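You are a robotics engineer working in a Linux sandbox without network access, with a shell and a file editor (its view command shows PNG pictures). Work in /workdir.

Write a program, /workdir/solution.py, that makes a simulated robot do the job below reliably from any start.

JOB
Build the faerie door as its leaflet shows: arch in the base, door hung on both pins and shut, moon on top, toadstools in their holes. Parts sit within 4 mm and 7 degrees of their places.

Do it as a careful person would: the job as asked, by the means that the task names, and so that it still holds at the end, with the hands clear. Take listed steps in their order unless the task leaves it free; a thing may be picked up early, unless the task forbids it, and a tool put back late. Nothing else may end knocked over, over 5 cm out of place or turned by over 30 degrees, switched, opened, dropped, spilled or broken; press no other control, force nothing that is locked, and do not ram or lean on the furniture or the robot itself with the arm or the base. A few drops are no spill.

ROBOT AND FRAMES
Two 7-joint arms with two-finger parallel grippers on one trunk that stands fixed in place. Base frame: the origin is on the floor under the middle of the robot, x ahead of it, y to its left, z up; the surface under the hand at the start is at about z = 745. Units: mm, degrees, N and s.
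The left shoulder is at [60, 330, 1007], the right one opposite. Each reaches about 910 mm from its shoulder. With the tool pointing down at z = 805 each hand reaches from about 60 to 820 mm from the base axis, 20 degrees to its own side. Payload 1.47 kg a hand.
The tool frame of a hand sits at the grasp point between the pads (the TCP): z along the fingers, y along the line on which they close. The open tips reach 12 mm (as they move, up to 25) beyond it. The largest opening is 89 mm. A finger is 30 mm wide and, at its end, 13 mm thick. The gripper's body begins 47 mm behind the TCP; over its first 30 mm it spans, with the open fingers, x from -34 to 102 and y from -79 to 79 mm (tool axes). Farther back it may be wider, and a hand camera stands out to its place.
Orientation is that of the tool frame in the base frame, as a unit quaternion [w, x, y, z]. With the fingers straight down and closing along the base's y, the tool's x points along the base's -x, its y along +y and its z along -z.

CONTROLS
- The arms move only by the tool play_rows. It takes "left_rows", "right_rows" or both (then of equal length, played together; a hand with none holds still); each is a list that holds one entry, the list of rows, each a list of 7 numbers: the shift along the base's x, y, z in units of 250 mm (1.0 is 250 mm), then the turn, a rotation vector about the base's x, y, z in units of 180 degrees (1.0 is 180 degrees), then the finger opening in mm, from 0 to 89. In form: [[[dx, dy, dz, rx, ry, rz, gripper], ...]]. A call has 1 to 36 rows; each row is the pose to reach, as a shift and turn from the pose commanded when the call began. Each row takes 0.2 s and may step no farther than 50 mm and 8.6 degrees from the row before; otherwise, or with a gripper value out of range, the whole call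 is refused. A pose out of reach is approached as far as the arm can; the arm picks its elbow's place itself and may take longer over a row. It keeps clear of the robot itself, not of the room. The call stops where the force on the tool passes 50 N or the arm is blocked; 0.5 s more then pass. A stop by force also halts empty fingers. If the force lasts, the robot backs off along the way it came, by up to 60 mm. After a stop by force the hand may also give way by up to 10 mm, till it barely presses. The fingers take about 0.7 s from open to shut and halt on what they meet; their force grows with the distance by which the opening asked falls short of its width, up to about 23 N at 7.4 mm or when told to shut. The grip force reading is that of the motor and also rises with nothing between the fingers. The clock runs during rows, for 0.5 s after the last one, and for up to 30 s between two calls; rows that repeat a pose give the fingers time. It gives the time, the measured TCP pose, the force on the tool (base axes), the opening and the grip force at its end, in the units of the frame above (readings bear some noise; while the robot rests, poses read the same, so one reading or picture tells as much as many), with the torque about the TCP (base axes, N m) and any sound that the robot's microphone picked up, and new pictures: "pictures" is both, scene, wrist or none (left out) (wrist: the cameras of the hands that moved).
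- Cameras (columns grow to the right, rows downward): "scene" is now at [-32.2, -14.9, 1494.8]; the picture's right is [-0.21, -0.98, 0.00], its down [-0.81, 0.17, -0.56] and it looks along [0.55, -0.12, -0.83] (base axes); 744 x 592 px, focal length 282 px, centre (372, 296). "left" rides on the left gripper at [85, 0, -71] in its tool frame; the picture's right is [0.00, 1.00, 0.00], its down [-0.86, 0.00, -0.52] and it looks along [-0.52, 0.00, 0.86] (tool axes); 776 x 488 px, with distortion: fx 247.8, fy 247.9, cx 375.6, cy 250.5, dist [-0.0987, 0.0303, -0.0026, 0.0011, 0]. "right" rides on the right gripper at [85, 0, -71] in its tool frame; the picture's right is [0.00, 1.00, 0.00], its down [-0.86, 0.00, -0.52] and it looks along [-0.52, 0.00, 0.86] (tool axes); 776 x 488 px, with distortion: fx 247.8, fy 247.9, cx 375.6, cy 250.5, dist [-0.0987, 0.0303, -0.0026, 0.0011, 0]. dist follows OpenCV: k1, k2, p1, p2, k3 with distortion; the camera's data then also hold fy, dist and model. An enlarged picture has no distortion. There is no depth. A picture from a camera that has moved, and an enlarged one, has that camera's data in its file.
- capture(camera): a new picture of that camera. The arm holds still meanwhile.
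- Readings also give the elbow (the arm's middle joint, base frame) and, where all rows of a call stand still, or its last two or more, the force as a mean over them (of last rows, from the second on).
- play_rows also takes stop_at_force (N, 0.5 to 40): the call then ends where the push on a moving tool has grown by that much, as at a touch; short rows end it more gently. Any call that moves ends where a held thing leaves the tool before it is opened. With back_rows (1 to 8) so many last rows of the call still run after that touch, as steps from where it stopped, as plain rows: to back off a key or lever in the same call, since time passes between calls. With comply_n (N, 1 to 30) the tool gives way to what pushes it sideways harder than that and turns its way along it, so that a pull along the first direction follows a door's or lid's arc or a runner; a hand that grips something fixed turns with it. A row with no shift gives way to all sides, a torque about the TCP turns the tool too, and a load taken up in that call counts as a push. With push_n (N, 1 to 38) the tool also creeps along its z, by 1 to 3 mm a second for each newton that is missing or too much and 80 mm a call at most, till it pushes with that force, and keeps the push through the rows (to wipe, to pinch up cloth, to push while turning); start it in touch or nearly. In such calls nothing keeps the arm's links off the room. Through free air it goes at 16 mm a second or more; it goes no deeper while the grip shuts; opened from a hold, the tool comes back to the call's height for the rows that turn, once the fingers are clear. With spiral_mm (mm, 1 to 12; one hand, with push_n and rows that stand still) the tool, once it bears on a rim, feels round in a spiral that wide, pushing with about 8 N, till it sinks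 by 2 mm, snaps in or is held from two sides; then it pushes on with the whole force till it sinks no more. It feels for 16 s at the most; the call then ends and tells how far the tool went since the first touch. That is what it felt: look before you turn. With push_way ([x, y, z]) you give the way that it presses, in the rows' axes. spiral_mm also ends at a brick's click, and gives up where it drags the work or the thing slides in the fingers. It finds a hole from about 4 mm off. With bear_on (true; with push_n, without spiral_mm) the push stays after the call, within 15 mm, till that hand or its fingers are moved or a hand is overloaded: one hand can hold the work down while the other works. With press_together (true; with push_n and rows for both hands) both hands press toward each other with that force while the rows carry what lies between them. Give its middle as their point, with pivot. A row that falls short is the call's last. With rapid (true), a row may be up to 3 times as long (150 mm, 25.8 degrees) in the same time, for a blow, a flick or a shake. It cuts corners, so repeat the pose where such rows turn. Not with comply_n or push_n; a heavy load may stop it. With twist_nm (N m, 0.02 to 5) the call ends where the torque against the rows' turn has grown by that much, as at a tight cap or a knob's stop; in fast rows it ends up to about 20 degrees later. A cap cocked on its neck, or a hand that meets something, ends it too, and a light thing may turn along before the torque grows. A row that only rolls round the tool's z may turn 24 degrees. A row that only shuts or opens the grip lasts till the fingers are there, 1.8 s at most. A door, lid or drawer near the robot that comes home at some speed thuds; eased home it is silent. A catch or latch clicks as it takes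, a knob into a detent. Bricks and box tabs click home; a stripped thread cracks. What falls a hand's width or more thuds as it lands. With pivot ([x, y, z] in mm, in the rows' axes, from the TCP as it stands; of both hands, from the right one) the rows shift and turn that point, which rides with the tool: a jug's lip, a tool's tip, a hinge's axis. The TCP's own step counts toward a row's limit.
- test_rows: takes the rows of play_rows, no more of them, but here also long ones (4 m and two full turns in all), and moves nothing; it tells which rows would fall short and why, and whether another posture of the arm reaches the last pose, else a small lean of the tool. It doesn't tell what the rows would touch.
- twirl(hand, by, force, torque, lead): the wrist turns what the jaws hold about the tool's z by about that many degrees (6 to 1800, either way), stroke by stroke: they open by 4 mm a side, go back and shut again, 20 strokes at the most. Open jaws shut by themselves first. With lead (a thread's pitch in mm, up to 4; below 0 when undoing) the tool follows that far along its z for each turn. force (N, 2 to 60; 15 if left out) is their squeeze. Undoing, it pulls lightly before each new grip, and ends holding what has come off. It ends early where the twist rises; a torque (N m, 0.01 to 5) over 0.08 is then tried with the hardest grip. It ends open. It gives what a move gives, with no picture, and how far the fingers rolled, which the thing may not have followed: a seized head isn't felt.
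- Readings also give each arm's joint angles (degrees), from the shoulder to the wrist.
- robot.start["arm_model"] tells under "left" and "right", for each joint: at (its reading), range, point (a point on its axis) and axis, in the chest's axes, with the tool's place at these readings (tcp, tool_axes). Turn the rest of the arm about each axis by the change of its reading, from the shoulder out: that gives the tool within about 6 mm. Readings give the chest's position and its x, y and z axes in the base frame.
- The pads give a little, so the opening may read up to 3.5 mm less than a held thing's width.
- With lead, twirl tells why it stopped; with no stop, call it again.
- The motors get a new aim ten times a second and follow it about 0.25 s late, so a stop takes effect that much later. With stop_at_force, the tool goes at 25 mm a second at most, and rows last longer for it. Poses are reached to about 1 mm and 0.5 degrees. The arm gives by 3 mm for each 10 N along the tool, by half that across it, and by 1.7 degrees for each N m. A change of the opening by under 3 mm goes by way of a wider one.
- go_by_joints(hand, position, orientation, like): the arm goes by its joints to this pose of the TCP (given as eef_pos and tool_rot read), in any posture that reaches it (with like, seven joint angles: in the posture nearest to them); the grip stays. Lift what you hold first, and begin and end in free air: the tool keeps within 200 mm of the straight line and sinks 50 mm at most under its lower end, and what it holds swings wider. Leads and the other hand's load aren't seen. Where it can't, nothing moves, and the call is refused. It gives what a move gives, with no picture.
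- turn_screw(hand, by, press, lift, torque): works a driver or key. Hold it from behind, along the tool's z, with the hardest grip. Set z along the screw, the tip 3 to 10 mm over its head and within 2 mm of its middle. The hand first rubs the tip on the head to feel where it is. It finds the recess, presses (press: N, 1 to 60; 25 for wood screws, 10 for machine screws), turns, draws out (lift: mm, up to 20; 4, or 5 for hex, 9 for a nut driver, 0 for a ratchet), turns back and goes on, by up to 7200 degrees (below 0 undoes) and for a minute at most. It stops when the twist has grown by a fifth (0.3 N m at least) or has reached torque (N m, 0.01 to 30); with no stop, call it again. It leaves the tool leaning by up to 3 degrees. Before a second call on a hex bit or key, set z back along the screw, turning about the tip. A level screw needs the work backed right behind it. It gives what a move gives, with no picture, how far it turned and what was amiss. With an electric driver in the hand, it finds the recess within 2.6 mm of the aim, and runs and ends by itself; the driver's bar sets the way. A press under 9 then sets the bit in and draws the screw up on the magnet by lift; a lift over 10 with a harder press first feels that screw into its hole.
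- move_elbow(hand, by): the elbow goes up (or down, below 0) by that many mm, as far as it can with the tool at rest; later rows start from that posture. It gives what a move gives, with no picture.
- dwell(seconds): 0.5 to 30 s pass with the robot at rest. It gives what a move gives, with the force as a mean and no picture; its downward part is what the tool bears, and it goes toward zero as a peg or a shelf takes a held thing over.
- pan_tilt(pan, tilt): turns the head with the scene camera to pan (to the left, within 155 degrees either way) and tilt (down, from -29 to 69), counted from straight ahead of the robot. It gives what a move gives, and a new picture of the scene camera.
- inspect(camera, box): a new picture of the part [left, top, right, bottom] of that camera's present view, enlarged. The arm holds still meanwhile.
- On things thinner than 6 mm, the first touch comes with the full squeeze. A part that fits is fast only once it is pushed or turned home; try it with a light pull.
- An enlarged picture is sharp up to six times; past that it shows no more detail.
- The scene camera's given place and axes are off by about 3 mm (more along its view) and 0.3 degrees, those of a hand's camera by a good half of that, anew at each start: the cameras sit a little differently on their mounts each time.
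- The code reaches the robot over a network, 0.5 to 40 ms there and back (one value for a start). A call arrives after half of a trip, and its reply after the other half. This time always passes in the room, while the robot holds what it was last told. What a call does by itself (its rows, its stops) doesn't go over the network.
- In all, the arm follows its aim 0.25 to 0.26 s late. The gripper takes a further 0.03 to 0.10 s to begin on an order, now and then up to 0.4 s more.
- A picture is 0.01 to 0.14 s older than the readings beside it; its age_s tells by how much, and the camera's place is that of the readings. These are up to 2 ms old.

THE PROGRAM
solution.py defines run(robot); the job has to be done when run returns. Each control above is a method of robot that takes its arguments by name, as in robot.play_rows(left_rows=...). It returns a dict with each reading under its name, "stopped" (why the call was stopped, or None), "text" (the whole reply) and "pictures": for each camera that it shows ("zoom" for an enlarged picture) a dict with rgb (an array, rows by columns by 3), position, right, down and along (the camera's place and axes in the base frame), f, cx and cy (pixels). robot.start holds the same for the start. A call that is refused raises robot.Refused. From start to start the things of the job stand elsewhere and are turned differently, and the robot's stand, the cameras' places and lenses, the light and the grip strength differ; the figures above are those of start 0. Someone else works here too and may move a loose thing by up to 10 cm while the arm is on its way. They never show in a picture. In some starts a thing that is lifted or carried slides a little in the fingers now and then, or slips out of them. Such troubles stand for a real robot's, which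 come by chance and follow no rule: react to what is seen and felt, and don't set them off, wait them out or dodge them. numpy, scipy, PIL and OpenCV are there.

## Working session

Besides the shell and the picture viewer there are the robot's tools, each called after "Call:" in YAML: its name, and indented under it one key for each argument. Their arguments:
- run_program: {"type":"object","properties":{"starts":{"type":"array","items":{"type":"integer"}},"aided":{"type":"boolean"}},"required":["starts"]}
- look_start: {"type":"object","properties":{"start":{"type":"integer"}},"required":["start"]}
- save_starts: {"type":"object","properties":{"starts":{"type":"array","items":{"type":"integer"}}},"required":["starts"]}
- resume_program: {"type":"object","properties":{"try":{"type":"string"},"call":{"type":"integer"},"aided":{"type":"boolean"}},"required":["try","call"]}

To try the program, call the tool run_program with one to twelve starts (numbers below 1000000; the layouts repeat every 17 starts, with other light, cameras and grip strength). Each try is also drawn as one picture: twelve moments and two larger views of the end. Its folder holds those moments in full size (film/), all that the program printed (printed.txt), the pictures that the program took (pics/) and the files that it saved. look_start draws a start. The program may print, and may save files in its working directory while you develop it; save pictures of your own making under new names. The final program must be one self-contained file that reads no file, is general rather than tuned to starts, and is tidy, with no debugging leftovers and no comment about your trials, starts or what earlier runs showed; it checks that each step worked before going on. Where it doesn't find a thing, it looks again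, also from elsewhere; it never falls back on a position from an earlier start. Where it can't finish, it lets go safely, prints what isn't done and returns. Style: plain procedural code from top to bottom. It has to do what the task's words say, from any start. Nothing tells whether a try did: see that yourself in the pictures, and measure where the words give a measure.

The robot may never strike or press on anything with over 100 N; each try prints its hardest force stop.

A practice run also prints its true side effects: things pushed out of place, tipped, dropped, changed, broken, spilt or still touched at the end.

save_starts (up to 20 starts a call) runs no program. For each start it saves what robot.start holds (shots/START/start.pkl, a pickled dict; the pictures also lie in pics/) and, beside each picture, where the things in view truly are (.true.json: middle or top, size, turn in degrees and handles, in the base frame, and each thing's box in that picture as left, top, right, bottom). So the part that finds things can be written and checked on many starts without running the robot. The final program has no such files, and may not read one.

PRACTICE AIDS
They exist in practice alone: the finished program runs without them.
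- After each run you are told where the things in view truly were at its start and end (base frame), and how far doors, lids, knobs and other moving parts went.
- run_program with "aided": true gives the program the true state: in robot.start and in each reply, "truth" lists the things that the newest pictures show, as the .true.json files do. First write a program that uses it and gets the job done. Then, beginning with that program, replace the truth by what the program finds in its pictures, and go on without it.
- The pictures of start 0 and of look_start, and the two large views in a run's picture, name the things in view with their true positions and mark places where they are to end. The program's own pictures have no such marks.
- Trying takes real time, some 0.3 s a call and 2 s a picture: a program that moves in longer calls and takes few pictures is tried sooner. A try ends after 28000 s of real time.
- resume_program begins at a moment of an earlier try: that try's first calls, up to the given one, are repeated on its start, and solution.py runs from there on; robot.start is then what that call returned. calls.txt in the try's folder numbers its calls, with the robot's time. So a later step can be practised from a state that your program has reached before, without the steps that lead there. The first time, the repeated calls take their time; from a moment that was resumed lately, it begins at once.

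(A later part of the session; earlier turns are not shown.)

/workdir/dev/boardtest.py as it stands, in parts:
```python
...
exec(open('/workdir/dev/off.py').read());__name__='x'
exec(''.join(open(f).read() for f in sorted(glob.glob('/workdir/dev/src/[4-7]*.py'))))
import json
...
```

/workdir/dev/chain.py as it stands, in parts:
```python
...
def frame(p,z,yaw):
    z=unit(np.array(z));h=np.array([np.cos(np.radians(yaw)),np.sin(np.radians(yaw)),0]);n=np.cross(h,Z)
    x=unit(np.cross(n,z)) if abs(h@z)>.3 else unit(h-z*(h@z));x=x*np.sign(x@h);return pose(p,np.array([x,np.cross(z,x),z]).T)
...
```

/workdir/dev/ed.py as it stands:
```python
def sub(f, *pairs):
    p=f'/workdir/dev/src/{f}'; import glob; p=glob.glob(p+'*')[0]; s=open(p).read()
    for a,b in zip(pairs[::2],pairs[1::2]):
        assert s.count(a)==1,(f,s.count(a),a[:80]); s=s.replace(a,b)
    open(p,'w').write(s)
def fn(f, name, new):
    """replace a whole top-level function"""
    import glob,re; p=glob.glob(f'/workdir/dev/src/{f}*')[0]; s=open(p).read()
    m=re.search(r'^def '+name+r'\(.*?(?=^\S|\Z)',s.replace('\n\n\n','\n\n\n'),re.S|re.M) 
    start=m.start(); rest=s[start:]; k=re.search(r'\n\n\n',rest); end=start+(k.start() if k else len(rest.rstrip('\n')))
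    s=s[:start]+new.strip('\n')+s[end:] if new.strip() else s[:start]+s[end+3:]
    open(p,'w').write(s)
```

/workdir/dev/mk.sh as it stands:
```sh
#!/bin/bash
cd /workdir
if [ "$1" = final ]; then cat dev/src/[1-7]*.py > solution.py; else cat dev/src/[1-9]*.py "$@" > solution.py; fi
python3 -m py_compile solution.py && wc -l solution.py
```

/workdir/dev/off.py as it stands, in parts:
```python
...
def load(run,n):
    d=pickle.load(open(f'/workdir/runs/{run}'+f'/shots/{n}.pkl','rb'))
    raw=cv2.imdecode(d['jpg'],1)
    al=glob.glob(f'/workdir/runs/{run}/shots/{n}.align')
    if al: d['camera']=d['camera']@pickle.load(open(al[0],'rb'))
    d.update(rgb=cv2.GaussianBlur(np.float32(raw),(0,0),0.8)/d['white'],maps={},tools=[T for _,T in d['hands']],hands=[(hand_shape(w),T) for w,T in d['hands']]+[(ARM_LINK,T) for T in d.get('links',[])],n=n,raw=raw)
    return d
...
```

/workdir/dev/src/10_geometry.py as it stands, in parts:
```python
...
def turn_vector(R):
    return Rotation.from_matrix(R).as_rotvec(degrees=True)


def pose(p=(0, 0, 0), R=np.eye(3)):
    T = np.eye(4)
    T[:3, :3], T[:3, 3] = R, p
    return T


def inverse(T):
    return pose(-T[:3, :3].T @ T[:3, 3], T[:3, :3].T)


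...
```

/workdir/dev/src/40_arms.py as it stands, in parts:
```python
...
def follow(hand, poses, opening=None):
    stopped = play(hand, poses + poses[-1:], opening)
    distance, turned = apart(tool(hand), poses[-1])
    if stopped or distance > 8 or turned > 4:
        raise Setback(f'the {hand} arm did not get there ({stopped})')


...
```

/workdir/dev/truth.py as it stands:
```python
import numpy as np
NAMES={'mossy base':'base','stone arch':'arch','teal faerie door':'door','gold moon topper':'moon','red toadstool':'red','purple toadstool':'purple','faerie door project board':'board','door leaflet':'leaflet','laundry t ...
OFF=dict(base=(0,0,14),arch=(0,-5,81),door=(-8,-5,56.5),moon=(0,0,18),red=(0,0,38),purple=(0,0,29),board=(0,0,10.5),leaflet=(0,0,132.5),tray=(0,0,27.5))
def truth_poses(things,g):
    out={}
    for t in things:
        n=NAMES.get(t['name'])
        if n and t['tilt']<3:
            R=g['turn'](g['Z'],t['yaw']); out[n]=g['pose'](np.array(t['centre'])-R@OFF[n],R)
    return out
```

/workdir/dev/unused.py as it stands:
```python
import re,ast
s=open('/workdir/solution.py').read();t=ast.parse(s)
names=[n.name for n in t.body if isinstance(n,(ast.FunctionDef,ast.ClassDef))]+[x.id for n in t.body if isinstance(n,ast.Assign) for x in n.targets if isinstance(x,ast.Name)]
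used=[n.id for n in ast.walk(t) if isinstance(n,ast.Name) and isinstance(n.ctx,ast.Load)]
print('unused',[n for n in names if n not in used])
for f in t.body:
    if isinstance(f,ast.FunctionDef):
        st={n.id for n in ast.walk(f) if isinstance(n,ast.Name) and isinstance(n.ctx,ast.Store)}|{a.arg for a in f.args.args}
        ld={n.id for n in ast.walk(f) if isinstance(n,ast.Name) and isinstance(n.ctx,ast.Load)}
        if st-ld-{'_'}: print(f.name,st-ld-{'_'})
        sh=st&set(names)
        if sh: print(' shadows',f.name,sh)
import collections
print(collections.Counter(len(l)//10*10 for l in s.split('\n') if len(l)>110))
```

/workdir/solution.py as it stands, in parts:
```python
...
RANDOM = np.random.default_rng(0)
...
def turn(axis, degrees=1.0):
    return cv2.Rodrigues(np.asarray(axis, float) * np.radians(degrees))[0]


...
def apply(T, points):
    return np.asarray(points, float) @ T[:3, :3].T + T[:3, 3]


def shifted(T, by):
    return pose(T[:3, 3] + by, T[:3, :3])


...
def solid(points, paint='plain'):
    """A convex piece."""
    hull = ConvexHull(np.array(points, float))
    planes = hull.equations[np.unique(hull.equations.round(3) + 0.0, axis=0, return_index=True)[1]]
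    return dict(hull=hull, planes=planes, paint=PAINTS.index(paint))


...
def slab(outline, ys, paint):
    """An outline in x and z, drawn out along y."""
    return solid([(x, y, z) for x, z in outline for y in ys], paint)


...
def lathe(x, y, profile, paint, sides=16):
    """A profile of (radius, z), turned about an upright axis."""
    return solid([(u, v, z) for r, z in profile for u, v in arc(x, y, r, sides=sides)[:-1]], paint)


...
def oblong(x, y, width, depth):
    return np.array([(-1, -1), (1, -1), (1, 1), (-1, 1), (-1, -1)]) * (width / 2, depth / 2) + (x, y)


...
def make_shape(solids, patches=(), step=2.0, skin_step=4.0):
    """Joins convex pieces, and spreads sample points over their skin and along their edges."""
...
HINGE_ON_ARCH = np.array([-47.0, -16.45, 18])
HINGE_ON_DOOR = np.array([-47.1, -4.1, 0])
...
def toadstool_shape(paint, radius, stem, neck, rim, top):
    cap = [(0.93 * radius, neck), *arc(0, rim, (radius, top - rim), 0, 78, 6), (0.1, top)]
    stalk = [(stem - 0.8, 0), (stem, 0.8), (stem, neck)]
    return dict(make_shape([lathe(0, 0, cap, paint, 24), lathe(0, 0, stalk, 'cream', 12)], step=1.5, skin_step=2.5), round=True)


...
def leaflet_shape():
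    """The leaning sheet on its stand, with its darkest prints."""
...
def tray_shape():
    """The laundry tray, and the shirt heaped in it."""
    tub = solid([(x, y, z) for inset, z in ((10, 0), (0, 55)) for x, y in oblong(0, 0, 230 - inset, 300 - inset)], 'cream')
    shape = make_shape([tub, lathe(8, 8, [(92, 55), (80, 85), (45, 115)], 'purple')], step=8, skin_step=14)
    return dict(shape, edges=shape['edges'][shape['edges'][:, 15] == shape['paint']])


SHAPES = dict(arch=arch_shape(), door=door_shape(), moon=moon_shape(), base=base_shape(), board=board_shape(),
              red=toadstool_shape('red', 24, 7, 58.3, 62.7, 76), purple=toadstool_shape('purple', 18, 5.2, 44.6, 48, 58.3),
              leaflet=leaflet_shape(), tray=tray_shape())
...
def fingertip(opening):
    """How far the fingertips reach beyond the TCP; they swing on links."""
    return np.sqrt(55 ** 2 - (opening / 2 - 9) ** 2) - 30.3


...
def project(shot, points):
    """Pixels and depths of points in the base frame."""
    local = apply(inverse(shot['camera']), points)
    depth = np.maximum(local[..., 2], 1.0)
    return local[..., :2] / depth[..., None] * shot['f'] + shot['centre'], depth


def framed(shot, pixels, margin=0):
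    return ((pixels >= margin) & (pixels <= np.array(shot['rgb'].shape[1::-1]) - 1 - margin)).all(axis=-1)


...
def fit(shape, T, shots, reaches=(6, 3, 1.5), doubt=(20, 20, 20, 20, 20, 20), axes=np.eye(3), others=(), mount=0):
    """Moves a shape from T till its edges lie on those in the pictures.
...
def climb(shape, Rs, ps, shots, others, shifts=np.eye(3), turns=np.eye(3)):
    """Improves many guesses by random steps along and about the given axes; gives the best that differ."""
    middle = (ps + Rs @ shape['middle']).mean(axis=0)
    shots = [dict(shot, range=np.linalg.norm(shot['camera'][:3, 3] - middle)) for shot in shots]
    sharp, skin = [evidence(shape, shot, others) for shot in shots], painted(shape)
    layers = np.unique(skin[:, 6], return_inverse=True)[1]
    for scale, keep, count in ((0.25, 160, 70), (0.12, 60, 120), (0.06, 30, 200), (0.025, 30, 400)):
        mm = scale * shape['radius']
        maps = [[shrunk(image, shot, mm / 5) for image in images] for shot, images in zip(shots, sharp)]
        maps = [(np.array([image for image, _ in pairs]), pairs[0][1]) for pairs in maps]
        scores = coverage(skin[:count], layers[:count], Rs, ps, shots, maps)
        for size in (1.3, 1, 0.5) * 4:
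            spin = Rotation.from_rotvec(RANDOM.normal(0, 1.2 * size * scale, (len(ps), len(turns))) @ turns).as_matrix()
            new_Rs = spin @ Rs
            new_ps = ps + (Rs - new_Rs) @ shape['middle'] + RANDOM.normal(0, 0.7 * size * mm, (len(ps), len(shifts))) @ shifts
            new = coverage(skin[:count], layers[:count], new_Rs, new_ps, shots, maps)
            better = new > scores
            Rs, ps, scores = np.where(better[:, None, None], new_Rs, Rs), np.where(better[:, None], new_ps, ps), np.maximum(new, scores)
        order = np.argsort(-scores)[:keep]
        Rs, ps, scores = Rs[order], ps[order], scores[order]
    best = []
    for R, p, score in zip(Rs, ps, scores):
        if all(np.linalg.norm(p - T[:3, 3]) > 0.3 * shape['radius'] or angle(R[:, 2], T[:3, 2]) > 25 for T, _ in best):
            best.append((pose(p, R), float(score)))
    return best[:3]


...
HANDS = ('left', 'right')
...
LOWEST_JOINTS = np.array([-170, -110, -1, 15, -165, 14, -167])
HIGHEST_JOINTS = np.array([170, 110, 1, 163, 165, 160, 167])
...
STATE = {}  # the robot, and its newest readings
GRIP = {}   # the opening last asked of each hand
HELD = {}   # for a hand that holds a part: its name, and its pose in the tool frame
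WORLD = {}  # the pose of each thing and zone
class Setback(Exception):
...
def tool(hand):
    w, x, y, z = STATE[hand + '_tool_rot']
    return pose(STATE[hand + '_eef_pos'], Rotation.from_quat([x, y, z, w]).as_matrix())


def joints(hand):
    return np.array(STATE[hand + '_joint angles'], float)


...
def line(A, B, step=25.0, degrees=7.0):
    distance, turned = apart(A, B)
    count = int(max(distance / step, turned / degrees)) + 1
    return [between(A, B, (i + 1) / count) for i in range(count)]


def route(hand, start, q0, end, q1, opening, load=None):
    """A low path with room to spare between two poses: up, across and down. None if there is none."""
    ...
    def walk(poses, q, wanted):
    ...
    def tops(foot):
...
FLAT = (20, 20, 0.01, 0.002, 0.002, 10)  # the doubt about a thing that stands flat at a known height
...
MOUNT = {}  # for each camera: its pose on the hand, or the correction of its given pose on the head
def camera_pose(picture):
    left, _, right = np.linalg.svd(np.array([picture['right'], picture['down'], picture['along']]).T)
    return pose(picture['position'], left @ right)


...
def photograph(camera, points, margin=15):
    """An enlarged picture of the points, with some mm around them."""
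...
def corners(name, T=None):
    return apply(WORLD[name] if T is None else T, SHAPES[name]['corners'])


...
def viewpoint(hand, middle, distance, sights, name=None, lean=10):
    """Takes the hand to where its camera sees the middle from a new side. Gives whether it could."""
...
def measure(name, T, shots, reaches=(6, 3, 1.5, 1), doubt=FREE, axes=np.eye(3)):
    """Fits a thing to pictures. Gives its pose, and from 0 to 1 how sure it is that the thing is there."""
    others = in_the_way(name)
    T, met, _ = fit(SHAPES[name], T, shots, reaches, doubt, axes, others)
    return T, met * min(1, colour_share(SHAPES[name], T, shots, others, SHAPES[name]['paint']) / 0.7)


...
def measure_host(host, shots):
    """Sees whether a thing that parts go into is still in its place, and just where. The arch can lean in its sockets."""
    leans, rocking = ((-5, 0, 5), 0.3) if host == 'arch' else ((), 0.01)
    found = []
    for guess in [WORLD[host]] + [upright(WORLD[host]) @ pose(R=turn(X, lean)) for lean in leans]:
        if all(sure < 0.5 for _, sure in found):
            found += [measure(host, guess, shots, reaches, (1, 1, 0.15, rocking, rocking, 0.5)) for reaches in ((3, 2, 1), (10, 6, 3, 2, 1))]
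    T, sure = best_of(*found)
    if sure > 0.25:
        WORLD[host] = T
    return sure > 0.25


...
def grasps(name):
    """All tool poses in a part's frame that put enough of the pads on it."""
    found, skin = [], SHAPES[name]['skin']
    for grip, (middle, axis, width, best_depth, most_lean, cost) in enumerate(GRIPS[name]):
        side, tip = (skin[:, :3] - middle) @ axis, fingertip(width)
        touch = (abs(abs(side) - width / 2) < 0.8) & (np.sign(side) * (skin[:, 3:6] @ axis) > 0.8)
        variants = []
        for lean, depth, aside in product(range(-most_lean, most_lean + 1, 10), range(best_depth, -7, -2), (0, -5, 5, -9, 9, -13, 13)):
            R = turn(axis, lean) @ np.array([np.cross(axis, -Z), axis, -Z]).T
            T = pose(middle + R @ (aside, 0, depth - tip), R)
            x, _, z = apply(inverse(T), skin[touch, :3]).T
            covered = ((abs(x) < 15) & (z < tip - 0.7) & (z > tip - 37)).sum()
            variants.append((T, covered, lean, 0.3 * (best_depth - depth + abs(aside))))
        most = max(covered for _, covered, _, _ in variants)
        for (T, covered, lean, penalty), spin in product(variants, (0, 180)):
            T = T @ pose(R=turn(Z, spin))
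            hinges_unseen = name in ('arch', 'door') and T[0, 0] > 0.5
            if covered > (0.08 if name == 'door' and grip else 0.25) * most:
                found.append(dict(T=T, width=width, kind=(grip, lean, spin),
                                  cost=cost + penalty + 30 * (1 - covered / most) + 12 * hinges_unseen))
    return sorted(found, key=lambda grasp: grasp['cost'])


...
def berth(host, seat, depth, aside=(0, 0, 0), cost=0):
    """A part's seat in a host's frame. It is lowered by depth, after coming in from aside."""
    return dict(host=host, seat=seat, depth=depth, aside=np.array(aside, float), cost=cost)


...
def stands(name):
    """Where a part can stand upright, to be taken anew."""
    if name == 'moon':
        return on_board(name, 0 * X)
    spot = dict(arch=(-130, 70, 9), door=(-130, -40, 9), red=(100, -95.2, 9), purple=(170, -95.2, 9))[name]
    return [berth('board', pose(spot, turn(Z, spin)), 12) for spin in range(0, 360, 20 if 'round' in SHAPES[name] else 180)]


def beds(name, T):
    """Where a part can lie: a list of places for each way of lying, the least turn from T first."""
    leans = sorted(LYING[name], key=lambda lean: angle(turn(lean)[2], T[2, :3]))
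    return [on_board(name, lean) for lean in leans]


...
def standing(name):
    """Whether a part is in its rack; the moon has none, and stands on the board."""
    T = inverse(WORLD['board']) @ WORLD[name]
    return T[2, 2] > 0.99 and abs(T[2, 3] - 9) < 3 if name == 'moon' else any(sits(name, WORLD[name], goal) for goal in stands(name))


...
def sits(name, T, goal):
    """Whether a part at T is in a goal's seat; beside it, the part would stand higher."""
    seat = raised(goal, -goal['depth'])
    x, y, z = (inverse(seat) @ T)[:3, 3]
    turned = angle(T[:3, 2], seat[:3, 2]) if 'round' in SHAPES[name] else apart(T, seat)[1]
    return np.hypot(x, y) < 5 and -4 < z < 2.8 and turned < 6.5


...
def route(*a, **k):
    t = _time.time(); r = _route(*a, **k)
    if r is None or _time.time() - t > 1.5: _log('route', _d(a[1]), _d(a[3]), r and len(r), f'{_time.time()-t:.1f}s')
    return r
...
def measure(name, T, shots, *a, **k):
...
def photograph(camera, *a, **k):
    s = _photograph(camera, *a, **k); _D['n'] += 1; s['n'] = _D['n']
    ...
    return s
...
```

```bash
cd /workdir; head -24 runs/018_start20/log.txt | cut -c1-230; cat > /tmp/w.py <<'EOF'
exec(open('/workdir/dev/off.py').read())
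import json
for run,nums in (('018_start20',[2,3,4,5]),):
  fs=sorted(glob.glob(f'/workdir/runs/{run}/pics/*zoom.json'))
  for n in range(2,12):
    d=load(run,n); j=json.load(open(fs[n-1]))
    if d['cam']=='scene': continue
    print(n,d['cam'],np.array(j['position'])-d['camera'][:3,3],np.array(j['along'])-d['camera'][:3,2],j['age_s'])
EOF
python3 /tmp/w.py
```

```text
  4    8s  search_flat board -> [<427.5,-29.9,745.0 yaw-89.4 z(0.000,0.000,1.00)>,0.43] (0.1s)
  4    8s  search_flat base -> [<506.8,-141.7,754.0 yaw126.8 z(-0.000,0.000,1.00)>,0.66] (0.1s)
  4    8s  search_flat leaflet -> [<736.8,162.9,745.0 yaw-89.9 z(-0.000,0.000,1.00)>,0.40] (0.1s)
  4    8s  calibration_views right 
  6   10s   play r 7 <524.8,-169.1,1002.4 yaw-60.0 z(0.000,0.000,-1.00)> e [ 0.2 -1.1 -0.1] 0.4 F [-0.4 -0.1 -0.8] w 88.8 q [ 23   3  -4 107   0  70  79]   
  8   16s   play r 31 <551.0,-71.5,987.5 yaw60.0 z(-0.129,-0.224,-0.97)> e [0.2 0.3 0.9] 0.4 F [0.3 0.4 0.3] w 88.8 q [ 26  29   8  73 -10  92 -26]   
 10   23s   play r 30 <484.8,-132.4,1002.4 yaw150.0 z(0.000,0.000,-1.00)> e [-0.6  0.3 -0.5] 0.3 F [-0.2  0.  -0.1] w 88.8 q [  11   -2   14  113    1   69 -125]   
 13   33s   play r 53 <419.7,-303.8,996.2 yaw-120.0 z(0.250,0.433,-0.87)> e [-0.5 -0.2 -1.3] 0.2 F [-0.6 -0.5  1.2] w 88.8 q [-26 -32  12 146  40  63  87]   
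 15   36s   play r 3 <414.2,-312.8,1012.3 yaw-120.2 z(0.250,0.436,-0.86)> e [ 0.8 -1.3  0.8] 0.0 F [ 0.4 -0.2  0. ] w 88.8 q [-26 -33  10 144  39  67  88]   
 18   39s   search_flat board -> [<427.5,-29.8,745.0 yaw-89.4 z(0.000,0.000,1.00)>,0.52] (0.1s)
 18   39s   search_flat base -> [<506.9,-141.7,754.0 yaw126.8 z(-0.000,0.000,1.00)>,0.64] (0.1s)
 18   39s   search_flat leaflet -> [<736.3,163.1,745.0 yaw-89.7 z(-0.000,0.000,1.00)>,0.34] (0.1s)
 20   43s   play r 7 <524.9,-169.2,1002.4 yaw-60.0 z(0.000,0.000,-1.00)> e [ 1.6 -1.4 -0.9] 0.3 F [ 0.3 -0.4 -0.4] w 88.8 q [ 22   3  -4 107   0  69  79]   
 22   49s   play r 31 <551.1,-71.6,987.6 yaw60.0 z(-0.129,-0.224,-0.97)> e [-1.6  0.2  0.3] 0.3 F [-0.2 -0.6  0.1] w 88.8 q [ 26  28   8  75 -10  91 -26]   
 24   55s   play r 30 <484.9,-132.5,1002.4 yaw150.0 z(0.000,0.000,-1.00)> e [0.6 0.7 0.9] 0.4 F [-0.7  0.1  0.1] w 88.8 q [  11   -2   14  113    0   69 -125]   
 27   70s   play r 53 <419.8,-303.8,996.2 yaw-120.0 z(0.250,0.433,-0.87)> e [ 0.7  0.  -0.6] 0.2 F [ 0.3 -0.5  0. ] w 88.8 q [-26 -32  12 146  40  63  87]   
 28   71s  calibration_views -> [[#7,#8,#9,#10],<504.3,-143.7,754.7 yaw126.6 z(-0.000,0.000,1.00)>]
 28   71s  calibration_views left 
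 29   73s   play r 3 <415.6,-312.3,1012.4 yaw-120.1 z(0.250,0.436,-0.86)> e [0.3 0.1 1.6] 0.1 F [-0.1  0.2 -0.4] w 88.8 q [-26 -33  11 144  39  67  88]   
 32   81s   play l 17 <520.9,-123.3,1003.4 yaw60.0 z(0.000,0.000,-1.00)> e [ 0.  -0.7 -0.8] 0.1 F [-0.3 -0.6 -0.2] w 88.8 q [ 40  39   8  57  -5  85 107]   
 35   90s   play l 38 <416.1,10.1,997.4 yaw120.0 z(0.250,-0.433,-0.87)> e [0.2 0.5 0. ] 0.5 F [ 0.5 -0.4 -0.2] w 88.8 q [ 35 -16   4 139  23  31 142]   
 38   99s   play l 67 <493.6,-171.5,1003.4 yaw-120.0 z(0.000,0.000,-1.00)> e [0.2 0.1 0.2] 0.2 F [-0.5  0.4 -0.2] w 88.8 q [ 43  45  14  46 -10  89 -67]   
 40  104s   play l 31 <325.3,-147.6,997.4 yaw180.0 z(0.500,0.000,-0.87)> e [-1.2 -0.3 -0.1] 0.2 F [0.3 0.  0.2] w 88.8 q [ 50   7  22 110 -37  59 -90]   
 41  105s  calibration_views -> [[#11,#12,#13,#14],<504.4,-142.9,753.5 yaw126.6 z(-0.000,0.000,1.00)>]
2 right [0.91 1.68 0.24] [-0.  0.  0.] 0.114
3 right [-1.21  1.36  0.08] [-0.  0.  0.] 0.129
4 right [-0.33 -0.16  0.49] [-0.  0. -0.] 0.115
5 right [1.19 0.67 0.05] [-0.  0.  0.] 0.114
7 right [0.74 1.86 0.22] [-0.  0.  0.] 0.11
8 right [-1.22  1.55  0.36] [ 0.  0. -0.] 0.112
9 right [-1.06  0.04 -0.09] [ 0. -0.  0.] 0.121
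10 right [1.41 0.23 0.1 ] [-0.  0.  0.] 0.123
11 left [-0.59 -0.4   0.01] [-0. -0.  0.] 0.121
```

```bash
cd /workdir; cat > /tmp/w.py <<'EOF'
exec(open('/workdir/dev/off.py').read())
import json
def cp(j):
    u,_,vt=np.linalg.svd(np.array([j['right'],j['down'],j['along']]).T);return pose(j['position'],u@vt)
for run in ('018_start20','019_start28'):
  fs=sorted(glob.glob(f'/workdir/runs/{run}/pics/*zoom.json'))
  for n in range(2,24):
    d=load(run,n); j=json.load(open(fs[n-1]))
    if d['cam']=='scene': continue
    T=d['tools'][d['cam']=='right']
    M=inverse(T)@cp(j)
    print(n,d['cam'],M[:3,3],turn_vector(M[:3,:3]).round(2),'mount',d['mount'][:3,3],turn_vector(d['mount'][:3,:3]).round(2))
EOF
python3 /tmp/w.py
```

```text
2 right [ 84.3   -0.42 -70.95] [-24.44 -24.49  87.58] mount [ 85.3   1.2 -70.7] [-24.38 -24.4   87.66]
3 right [ 85.84  -0.53 -70.92] [-24.36 -24.5   87.68] mount [ 85.3   1.2 -70.7] [-24.38 -24.4   87.66]
4 right [ 85.51   0.9  -71.19] [-24.33 -24.31  87.63] mount [ 85.3   1.2 -70.7] [-24.38 -24.4   87.66]
5 right [ 84.26   0.51 -70.15] [-24.42 -24.37  87.7 ] mount [ 85.3   1.2 -70.7] [-24.38 -24.4   87.66]
7 right [ 84.06  -0.37 -70.91] [-24.46 -24.4   87.68] mount [ 85.3   1.2 -70.7] [-24.38 -24.4   87.66]
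8 right [ 85.92  -0.62 -71.24] [-24.37 -24.35  87.69] mount [ 85.3   1.2 -70.7] [-24.38 -24.4   87.66]
9 right [ 86.24   0.7  -70.61] [-24.42 -24.46  87.67] mount [ 85.3   1.2 -70.7] [-24.38 -24.4   87.66]
10 right [ 84.47   0.1  -70.33] [-24.46 -24.34  87.65] mount [ 85.3   1.2 -70.7] [-24.38 -24.4   87.66]
11 left [ 85.06  -0.11 -70.41] [-24.42 -24.47  87.65] mount [ 85.7   0.2 -70.4] [-24.4  -24.38  87.68]
12 left [ 85.2   -0.67 -70.49] [-24.43 -24.46  87.64] mount [ 85.7   0.2 -70.4] [-24.4  -24.38  87.68]
13 left [ 85.35   0.44 -70.67] [-24.38 -24.32  87.72] mount [ 85.7   0.2 -70.4] [-24.4  -24.38  87.68]
14 left [ 85.78   0.21 -70.81] [-24.27 -24.52  87.66] mount [ 85.7   0.2 -70.4] [-24.4  -24.38  87.68]
15 left [ 85.3    0.16 -70.29] [-24.41 -24.34  87.67] mount [ 85.77  -1.04 -69.72] [-24.3  -24.32  87.65]
16 left [ 84.63  -0.55 -70.17] [-24.33 -24.42  87.61] mount [ 85.77  -1.04 -69.72] [-24.3  -24.32  87.65]
17 left [ 84.61   0.22 -70.08] [-24.44 -24.42  87.64] mount [ 85.77  -1.04 -69.72] [-24.3  -24.32  87.65]
19 left [ 84.92  -0.38 -70.53] [-24.34 -24.37  87.66] mount [ 85.77  -1.04 -69.72] [-24.3  -24.32  87.65]
20 left [ 84.73   0.04 -70.48] [-24.32 -24.45  87.65] mount [ 85.77  -1.04 -69.72] [-24.3  -24.32  87.65]
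21 left [ 85.3   -0.26 -70.52] [-24.34 -24.43  87.65] mount [ 85.77  -1.04 -69.72] [-24.3  -24.32  87.65]
22 left [ 84.76   0.23 -70.58] [-24.38 -24.48  87.69] mount [ 85.77  -1.04 -69.72] [-24.3  -24.32  87.65]
23 left [ 84.76   0.23 -70.58] [-24.37 -24.48  87.68] mount [ 85.77  -1.04 -69.72] [-24.3  -24.32  87.65]
2 right [ 84.05  -0.2  -70.99] [-24.3  -24.37  87.56] mount [ 85.1    1.07 -70.8 ] [-24.49 -24.39  87.61]
3 right [ 85.76  -0.68 -71.22] [-24.34 -24.34  87.61] mount [ 85.1    1.07 -70.8 ] [-24.49 -24.39  87.61]
4 right [ 85.34   0.56 -70.52] [-24.47 -24.27  87.48] mount [ 85.1    1.07 -70.8 ] [-24.49 -24.39  87.61]
5 right [ 84.26   0.5  -70.36] [-24.36 -24.43  87.5 ] mount [ 85.1    1.07 -70.8 ] [-24.49 -24.39  87.61]
6 left [ 84.97  -0.27 -70.34] [-24.4  -24.34  87.62] mount [ 85.4    0.07 -70.3 ] [-24.45 -24.4   87.62]
7 left [ 85.56  -0.45 -70.75] [-24.4  -24.35  87.56] mount [ 85.4    0.07 -70.3 ] [-24.45 -24.4   87.62]
8 left [ 85.17   0.39 -70.17] [-24.55 -24.5   87.52] mount [ 85.4    0.07 -70.3 ] [-24.45 -24.4   87.62]
9 left [ 85.45   0.22 -70.39] [-24.48 -24.33  87.62] mount [ 85.4    0.07 -70.3 ] [-24.45 -24.4   87.62]
10 left [ 85.13   0.49 -70.38] [-24.42 -24.42  87.55] mount [ 83.69  -0.3  -68.57] [-24.46 -24.6   87.4 ]
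11 left [ 84.9    0.01 -70.46] [-24.28 -24.37  87.47] mount [ 83.69  -0.3  -68.57] [-24.46 -24.6   87.4 ]
12 left [ 85.2   -0.5  -70.44] [-24.51 -24.31  87.53] mount [ 83.69  -0.3  -68.57] [-24.46 -24.6   87.4 ]
14 left [ 84.81  -0.27 -70.66] [-24.42 -24.29  87.69] mount [ 83.69  -0.3  -68.57] [-24.46 -24.6   87.4 ]
15 left [ 84.81  -0.03 -70.04] [-24.33 -24.39  87.61] mount [ 83.69  -0.3  -68.57] [-24.46 -24.6   87.4 ]
16 left [ 84.97  -0.54 -70.53] [-24.36 -24.21  87.58] mount [ 83.69  -0.3  -68.57] [-24.46 -24.6   87.4 ]
17 left [ 84.76  -0.22 -70.38] [-24.29 -24.43  87.53] mount [ 83.69  -0.3  -68.57] [-24.46 -24.6   87.4 ]
18 left [ 84.83  -0.29 -70.28] [-24.29 -24.44  87.51] mount [ 83.69  -0.3  -68.57] [-24.46 -24.6   87.4 ]
20 right [ 84.12   0.5  -70.54] [-24.44 -24.4   87.53] mount [ 82.24  -0.34 -69.86] [-24.13 -24.48  87.75]
21 left [ 84.85  -0.34 -70.27] [-24.41 -24.38  87.49] mount [ 83.69  -0.3  -68.57] [-24.46 -24.6   87.4 ]
23 right [ 84.24   0.44 -70.5 ] [-24.44 -24.4   87.53] mount [ 82.24  -0.34 -69.86] [-24.13 -24.48  87.75]
```

```bash
cd /workdir; sed -i 's/    stopped = play(hand, poses + poses\[-1:\], opening)/    stopped = play(hand, poses + 3 * poses[-1:], opening)/' dev/src/40_arms.py; awk 'length>120 {print FILENAME":"FNR": "$0}' dev/src/[1-7]*.py | sed 's#dev/src/##' | cut -c1-190
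```

```text
10_geometry.py:159:     shape['points'] = np.vstack([np.unique(shape['corners'].round(1), axis=0), RANDOM.permutation(shape['edges'])[:400, :3],
20_shapes.py:21:         solids += [block((x + 4, 8), (-5, -2.9), (z - 3, z + 3), 'iron'), lathe(x, y, [(5.95, z - 4), (5.95, z + 4)], 'iron')]
20_shapes.py:34:     return dict(make_shape([lathe(0, 0, cap, paint, 24), lathe(0, 0, stalk, 'cream', 12)], step=1.5, skin_step=2.5), round=True)
20_shapes.py:52:     racks = [((-198, -62), (53, 87)), ((-158, -96.5), (-56, -43.7)), ((-158, -96.5), (-36.4, -24.3)), ((75, 195), (-112, -78.4))]
20_shapes.py:78:     tub = solid([(x, y, z) for inset, z in ((10, 0), (0, 55)) for x, y in oblong(0, 0, 230 - inset, 300 - inset)], 'cream')
20_shapes.py:84:               red=toadstool_shape('red', 24, 7, 58.3, 62.7, 76), purple=toadstool_shape('purple', 18, 5.2, 44.6, 48, 58.3),
20_shapes.py:93:              + [lathe(x, y, [(r, 0), (r, top)], 'plain', 8) for x, y, r, top in ((60, 330, 85, 1100), (60, -330, 85, 1100), (-20, 0, 70, 1600))])
20_shapes.py:114:                solid([(x, y, z) for y in (-15, 15) for x, z in ((70, -74), (98, -61), (108, -88), (34, -140), (34, -110))])]
30_vision.py:9:                ink=((-180, 540), (-1, 2), (-1, 0.6)), table=((-180, 540), (-1, 0.14), (0.55, 1.5)), plain=((0, 0), (2, 2), (0, 0)))
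30_vision.py:83:     use = (border | crease) & (abs((edges[:, 3:6] * towards).sum(axis=1)) < 0.97) & framed(shot, project(shot, points)[0], 4)
30_vision.py:107:     worth = worth[:, 1:-1] * ((peak >= before) & (peak > after)) * np.sqrt(peak / (peak.max(axis=1, keepdims=True) + 1e-6))
30_vision.py:164:     """Of the shape's visible skin that has this paint, the share that shows it in the pictures; a half if none is visible."""
30_vision.py:231:             new_ps = ps + (Rs - new_Rs) @ shape['middle'] + RANDOM.normal(0, 0.7 * size * mm, (len(ps), len(shifts))) @ shifts
30_vision.py:234:             Rs, ps, scores = np.where(better[:, None, None], new_Rs, Rs), np.where(better[:, None], new_ps, ps), np.maximum(new, scores)
40_arms.py:93:     inside = q is not None and (q > np.minimum(LOWEST_JOINTS, near - 1)).all() and (q < np.maximum(HIGHEST_JOINTS, near + 1)).all()
40_arms.py:156:                 top = walk(line(top['T'], shifted(foot['T'], rise * way)), top['q'], lambda T: min(foot['spare'] - 1.5, 6))
40_arms.py:175:     for a, b in sorted(product(tops(first), tops(last)), key=lambda pair: sum(top['cost'] - 12 * min(top['spare'], 16) for top in pair)):
40_arms.py:193:         if hand in HELD and GRIP[hand] == 0 and ('left the tool' in str(reply['stopped']) or reply[hand + '_grip_width'] < 2):
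40_arms.py:235:     """How the hand and its load get to T: the pose to swing out to if it is parked, and the path on. None if there is none."""
40_arms.py:245:     poses = route(hand, start, joints(hand) if q0 is None else q0, T, q1, STATE[hand + '_grip_width'] if load else opening, load)
50_looking.py:56:     """The table's colour in a picture: the greyest beside the board, and of that the less warm half, as wood is warm."""
50_looking.py:112:     return [photograph(hand, corners(name), margin) for lean in leans if viewpoint(hand, middle, distance, sights, name, lean)]
50_looking.py:136:     """Like measure. The arch and the door look much alike from front and back, so their ironwork decides which it is."""
50_looking.py:145:     """Sees whether a thing that parts go into is still in its place, and just where. The arch can lean in its sockets."""
50_looking.py:150:             found += [measure(host, guess, shots, reaches, (1, 1, 0.15, rocking, rocking, 0.5)) for reaches in ((3, 2, 1), (10, 6, 3, 2, 1))]
50_looking.py:277:         WORLD['base'], _, correction = fit(SHAPES['base'], shifted(T, Z * (height - T[2, 3])), shots, (16, 8, 4, 2, 1.5, 1), FLAT, mount=1)
50_looking.py:288:             shots.append(photograph(hand, apply(WORLD['board'], list(product((x - 230, x + 230), (-220, 220), (0,)))), 0))
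60_planning.py:7: GRIPS = dict(arch=[((0, 0, 139), Y, 16, 24, 40, 0), ((45, 0, 65), X, 22, 9, 180, 10), ((-45, 0, 62), X, 22, 9, 180, 15)],
60_planning.py:13: LYING = dict(arch=[-90 * X, 86 * X], door=[-90 * X, 90 * X], moon=[-92 * X, 92 * X, 66 * Y, -66 * Y], red=[74 * X], purple=[74 * X])
60_planning.py:24:         for lean, depth, aside in product(range(-most_lean, most_lean + 1, 10), range(best_depth, -7, -2), (0, -5, 5, -9, 9, -13, 13)):
60_planning.py:80:     return [berth('board', pose(spot, turn(Z, spin)), 12) for spin in range(0, 360, 20 if 'round' in SHAPES[name] else 180)]
60_planning.py:96:     hinge = apply(inverse(WORLD['arch']) @ T, HINGE_ON_DOOR) - HINGE_ON_ARCH if name == 'door' and 'arch' in WORLD else None
60_planning.py:151:     return 0.04 * np.maximum(distance - 540, 0) + 0.04 * np.maximum(340 - distance, 0) + np.where(distance > 790, np.inf, 0)
60_planning.py:155:     tips = [(x, y * (width / 2 + 6), fingertip(width) - z) for x, z in ((-16, 2.5), (-13.5, 0), (13.5, 0), (16, 2.5)) for y in (-1, 1)]
60_planning.py:195:     path = q0 is not None and q1 is not None and route(hand, start, q0, end, q1, grasp['width'], (name, inverse(grasp['T'])))
60_planning.py:237:     return [(goals, options) for options in (dict(extra=3), {}, dict(ignore=('clutter',))) for goals in beds(name, WORLD[name])]
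60_planning.py:243:     return T[2, 2] > 0.99 and abs(T[2, 3] - 9) < 3 if name == 'moon' else any(sits(name, WORLD[name], goal) for goal in stands(name))
60_planning.py:265:     return np.linalg.norm(apply(inverse(WORLD['arch']) @ T, HINGE_ON_DOOR + rings) - HINGE_ON_ARCH - rings, axis=1).max() < 3.8
70_job.py:55:     found = [measure(name, guess, shots, (5, 2.5, 1.2, 1), doubt, frame[:3, :3]) for guess in [before] + [T for T, _ in guesses]]
70_job.py:90:     """Lowers the part by touch; with grope, it feels round for the seat if it lands on the rim. Gives whether it went in."""
70_job.py:302:     MOUNT.update({hand: inverse(tool(hand)) @ camera_pose(robot.start['pictures'][hand]) for hand in HANDS}, scene=pose())
```

```bash
cd /workdir; cat > /tmp/e.py <<'EOF'
exec(open('/workdir/dev/ed.py').read())
sub('10',"""    shape['points'] = np.vstack([np.unique(shape['corners'].round(1), axis=0), RANDOM.permutation(shape['edges'])[:400, :3],
                                 shape['skin'][:300, :3]])""",
"""    shape['points'] = np.vstack([np.unique(shape['corners'].round(1), axis=0),
                                 RANDOM.permutation(shape['edges'])[:400, :3], shape['skin'][:300, :3]])""")
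sub('20',"""(z - 3, z + 3), 'iron'), lathe(x, y, [(5.95""","""(z - 3, z + 3), 'iron'),
                   lathe(x, y, [(5.95""",
"""    return dict(make_shape([lathe(0, 0, cap, paint, 24), lathe(0, 0, stalk, 'cream', 12)], step=1.5, skin_step=2.5), round=True)""",
"""    shape = make_shape([lathe(0, 0, cap, paint, 24), lathe(0, 0, stalk, 'cream', 12)], step=1.5, skin_step=2.5)
    return dict(shape, round=True)""",
"""((-158, -96.5), (-36.4, -24.3)), ((75, 195), (-112, -78.4))]""","""((-158, -96.5), (-36.4, -24.3)),
             ((75, 195), (-112, -78.4))]""",
"""    tub = solid([(x, y, z) for inset, z in ((10, 0), (0, 55)) for x, y in oblong(0, 0, 230 - inset, 300 - inset)], 'cream')
    shape = make_shape([tub, lathe(8, 8, [(92, 55), (80, 85), (45, 115)], 'purple')], step=8, skin_step=14)""",
"""    tub = [(x, y, z) for inset, z in ((10, 0), (0, 55)) for x, y in oblong(0, 0, 230 - inset, 300 - inset)]
    shirt = lathe(8, 8, [(92, 55), (80, 85), (45, 115)], 'purple')
    shape = make_shape([solid(tub, 'cream'), shirt], step=8, skin_step=14)""",
"""              red=toadstool_shape('red', 24, 7, 58.3, 62.7, 76), purple=toadstool_shape('purple', 18, 5.2, 44.6, 48, 58.3),
              leaflet=leaflet_shape(), tray=tray_shape())""",
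"""              red=toadstool_shape('red', 24, 7, 58.3, 62.7, 76),
              purple=toadstool_shape('purple', 18, 5.2, 44.6, 48, 58.3), leaflet=leaflet_shape(), tray=tray_shape())""",
"""'plain', 8) for x, y, r, top in ((60, 330""","""'plain', 8)
                for x, y, r, top in ((60, 330""",
"""               solid([(x, y, z) for y in (-15, 15) for x, z in ((70, -74), (98, -61), (108, -88), (34, -140), (34, -110))])]""",
"""               slab([(70, -74), (98, -61), (108, -88), (34, -140), (34, -110)], (-15, 15), 'plain')]""")
sub('30',"""(0.55, 1.5)), plain=((0, 0), (2, 2), (0, 0)))""","""(0.55, 1.5)),
               plain=((0, 0), (2, 2), (0, 0)))""",
"""    use = (border | crease) & (abs((edges[:, 3:6] * towards).sum(axis=1)) < 0.97) & framed(shot, project(shot, points)[0], 4)""",
"""    end_on = abs((edges[:, 3:6] * towards).sum(axis=1)) >= 0.97
    use = (border | crease) & ~end_on & framed(shot, project(shot, points)[0], 4)""",
"""    worth = worth[:, 1:-1] * ((peak >= before) & (peak > after)) * np.sqrt(peak / (peak.max(axis=1, keepdims=True) + 1e-6))""",
"""    strength = np.sqrt(peak / (peak.max(axis=1, keepdims=True) + 1e-6))
    worth = worth[:, 1:-1] * ((peak >= before) & (peak > after)) * strength""",
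'''    """Of the shape's visible skin that has this paint, the share that shows it in the pictures; a half if none is visible."""''',
'''    """The share of the visible skin with this paint that shows it in the pictures; a half if none is visible."""''',
"""            new_ps = ps + (Rs - new_Rs) @ shape['middle'] + RANDOM.normal(0, 0.7 * size * mm, (len(ps), len(shifts))) @ shifts
""","""            shift = RANDOM.normal(0, 0.7 * size * mm, (len(ps), len(shifts))) @ shifts
            new_Rs, new_ps = spin @ Rs, ps + (Rs - spin @ Rs) @ shape['middle'] + shift
""","""            new_Rs = spin @ Rs
""","",
"""            Rs, ps, scores = np.where(better[:, None, None], new_Rs, Rs), np.where(better[:, None], new_ps, ps), np.maximum(new, scores)""",
"""            Rs, ps = np.where(better[:, None, None], new_Rs, Rs), np.where(better[:, None], new_ps, ps)
            scores = np.maximum(new, scores)""")
sub('40',"""    inside = q is not None and (q > np.minimum(LOWEST_JOINTS, near - 1)).all() and (q < np.maximum(HIGHEST_JOINTS, near + 1)).all()
    return q if inside else None""",
"""    lowest, highest = np.minimum(LOWEST_JOINTS, near - 1), np.maximum(HIGHEST_JOINTS, near + 1)
    return q if q is not None and (q > lowest).all() and (q < highest).all() else None""",
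"""                top = walk(line(top['T'], shifted(foot['T'], rise * way)), top['q'], lambda T: min(foot['spare'] - 1.5, 6))""",
"""                poses = line(top['T'], shifted(foot['T'], rise * way))
                top = walk(poses, top['q'], lambda T: min(foot['spare'] - 1.5, 6))""",
"""    for a, b in sorted(product(tops(first), tops(last)), key=lambda pair: sum(top['cost'] - 12 * min(top['spare'], 16) for top in pair)):""",
"""    pairs = product(tops(first), tops(last))
    for a, b in sorted(pairs, key=lambda pair: sum(top['cost'] - 12 * min(top['spare'], 16) for top in pair)):""",
"""        if hand in HELD and GRIP[hand] == 0 and ('left the tool' in str(reply['stopped']) or reply[hand + '_grip_width'] < 2):""",
"""        empty = 'left the tool' in str(reply['stopped']) or reply[hand + '_grip_width'] < 2
        if hand in HELD and GRIP[hand] == 0 and empty:""",
'''    """How the hand and its load get to T: the pose to swing out to if it is parked, and the path on. None if there is none."""''',
'''    """How the hand and its load get to T: the pose to swing out to if it is parked, and the path on; or None."""''',
"""    poses = route(hand, start, joints(hand) if q0 is None else q0, T, q1, STATE[hand + '_grip_width'] if load else opening, load)""",
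"""    width = STATE[hand + '_grip_width'] if load else opening
    poses = route(hand, start, joints(hand) if q0 is None else q0, T, q1, width, load)""")
sub('50','''    """The table's colour in a picture: the greyest beside the board, and of that the less warm half, as wood is warm."""''',
'''    """The table's colour in a picture: the greyest beside the board, and of that the half least like wood."""''',
"""    return [photograph(hand, corners(name), margin) for lean in leans if viewpoint(hand, middle, distance, sights, name, lean)]""",
"""    return [photograph(hand, corners(name), margin) for lean in leans
            if viewpoint(hand, middle, distance, sights, name, lean)]""",
'''    """Like measure. The arch and the door look much alike from front and back, so their ironwork decides which it is."""''',
'''    """Like measure. The arch and the door look much alike from front and back, so their ironwork decides."""''',
'''    """Sees whether a thing that parts go into is still in its place, and just where. The arch can lean in its sockets."""''',
'''    """Sees whether a thing that parts go into is still in its place, and just where. The arch may lean."""''',
"""    found = []
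    for guess in [WORLD[host]]""","""    doubt, found = (1, 1, 0.15, rocking, rocking, 0.5), []
    for guess in [WORLD[host]]""",
"reaches, (1, 1, 0.15, rocking, rocking, 0.5)) for reaches","reaches, doubt) for reaches",
"""        WORLD['base'], _, correction = fit(SHAPES['base'], shifted(T, Z * (height - T[2, 3])), shots, (16, 8, 4, 2, 1.5, 1), FLAT, mount=1)""",
"""        level = shifted(T, Z * (height - T[2, 3]))
        WORLD['base'], _, correction = fit(SHAPES['base'], level, shots, (16, 8, 4, 2, 1.5, 1), FLAT, mount=1)""",
"""            shots.append(photograph(hand, apply(WORLD['board'], list(product((x - 230, x + 230), (-220, 220), (0,)))), 0))""",
"""            area = apply(WORLD['board'], list(product((x - 230, x + 230), (-220, 220), (0,))))
            shots.append(photograph(hand, area, 0))""")
sub('60',"""((45, 0, 65), X, 22, 9, 180, 10), ((-45, 0, 62), X, 22, 9, 180, 15)],""","""((45, 0, 65), X, 22, 9, 180, 10),
                   ((-45, 0, 62), X, 22, 9, 180, 15)],""",
"""66 * Y, -66 * Y], red=[74 * X]""","""66 * Y, -66 * Y],
             red=[74 * X]""",
"""        variants = []
        for lean, depth, aside in product(range(-most_lean, most_lean + 1, 10), range(best_depth, -7, -2), (0, -5, 5, -9, 9, -13, 13)):""",
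"""        leans, depths, variants = range(-most_lean, most_lean + 1, 10), range(best_depth, -7, -2), []
        for lean, depth, aside in product(leans, depths, (0, -5, 5, -9, 9, -13, 13)):""",
"""    return [berth('board', pose(spot, turn(Z, spin)), 12) for spin in range(0, 360, 20 if 'round' in SHAPES[name] else 180)]""",
"""    spins = range(0, 360, 20 if 'round' in SHAPES[name] else 180)
    return [berth('board', pose(spot, turn(Z, spin)), 12) for spin in spins]""",
"""    hinge = apply(inverse(WORLD['arch']) @ T, HINGE_ON_DOOR) - HINGE_ON_ARCH if name == 'door' and 'arch' in WORLD else None
    near_pins = hinge is not None and np.linalg.norm(hinge) < 25
""","""    near_pins = (name == 'door' and 'arch' in WORLD
                 and np.linalg.norm(apply(T, HINGE_ON_DOOR) - apply(WORLD['arch'], HINGE_ON_ARCH)) < 25)
""",
"""    return 0.04 * np.maximum(distance - 540, 0) + 0.04 * np.maximum(340 - distance, 0) + np.where(distance > 790, np.inf, 0)""",
"""    return np.where(distance > 790, np.inf, 0.04 * abs(distance - np.clip(distance, 340, 540)))""",
"""    tips = [(x, y * (width / 2 + 6), fingertip(width) - z) for x, z in ((-16, 2.5), (-13.5, 0), (13.5, 0), (16, 2.5)) for y in (-1, 1)]""",
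"""    tips = [(x, y * (width / 2 + 6), fingertip(width) - z)
            for x, z in ((-16, 2.5), (-13.5, 0), (13.5, 0), (16, 2.5)) for y in (-1, 1)]""",
"""    path = q0 is not None and q1 is not None and route(hand, start, q0, end, q1, grasp['width'], (name, inverse(grasp['T'])))""",
"""    load = name, inverse(grasp['T'])
    path = q0 is not None and q1 is not None and route(hand, start, q0, end, q1, grasp['width'], load)""",
"""    return [(goals, options) for options in (dict(extra=3), {}, dict(ignore=('clutter',))) for goals in beds(name, WORLD[name])]""",
"""    return [(goals, options) for options in (dict(extra=3), {}, dict(ignore=('clutter',)))
            for goals in beds(name, WORLD[name])]""",
"""    T = inverse(WORLD['board']) @ WORLD[name]
    return T[2, 2] > 0.99 and abs(T[2, 3] - 9) < 3 if name == 'moon' else any(sits(name, WORLD[name], goal) for goal in stands(name))""",
"""    if name != 'moon':
        return any(sits(name, WORLD[name], goal) for goal in stands(name))
    T = inverse(WORLD['board']) @ WORLD[name]
    return T[2, 2] > 0.99 and abs(T[2, 3] - 9) < 3""",
"""    return np.linalg.norm(apply(inverse(WORLD['arch']) @ T, HINGE_ON_DOOR + rings) - HINGE_ON_ARCH - rings, axis=1).max() < 3.8""",
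"""    misses = apply(T, HINGE_ON_DOOR + rings) - apply(WORLD['arch'], HINGE_ON_ARCH + rings)
    return np.linalg.norm(misses, axis=1).max() < 3.8""")
sub('70',"""    found = [measure(name, guess, shots, (5, 2.5, 1.2, 1), doubt, frame[:3, :3]) for guess in [before] + [T for T, _ in guesses]]""",
"""    found = [measure(name, guess, shots, (5, 2.5, 1.2, 1), doubt, frame[:3, :3])
             for guess in [before] + [T for T, _ in guesses]]""",
'''    """Lowers the part by touch; with grope, it feels round for the seat if it lands on the rim. Gives whether it went in."""''',
'''    """Lowers the part by touch; with grope, it feels round for the seat from the rim. Gives whether it went in."""''',
"""    MOUNT.update({hand: inverse(tool(hand)) @ camera_pose(robot.start['pictures'][hand]) for hand in HANDS}, scene=pose())""",
"""    MOUNT.update({hand: inverse(tool(hand)) @ camera_pose(robot.start['pictures'][hand]) for hand in HANDS})
    MOUNT['scene'] = pose()""")
EOF
python3 /tmp/e.py; awk 'length>120 {print FILENAME":"FNR": "$0}' dev/src/[1-7]*.py | cut -c1-190; dev/mk.sh final; python3 dev/unused.py; python3 -m pyflakes solution.py 2>&1 | head; dev/mk.sh
```

```text
1801 solution.py
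unused ['run']
Counter({110: 65, 120: 2})
python3.13: No module named pyflakes
1906 solution.py
```

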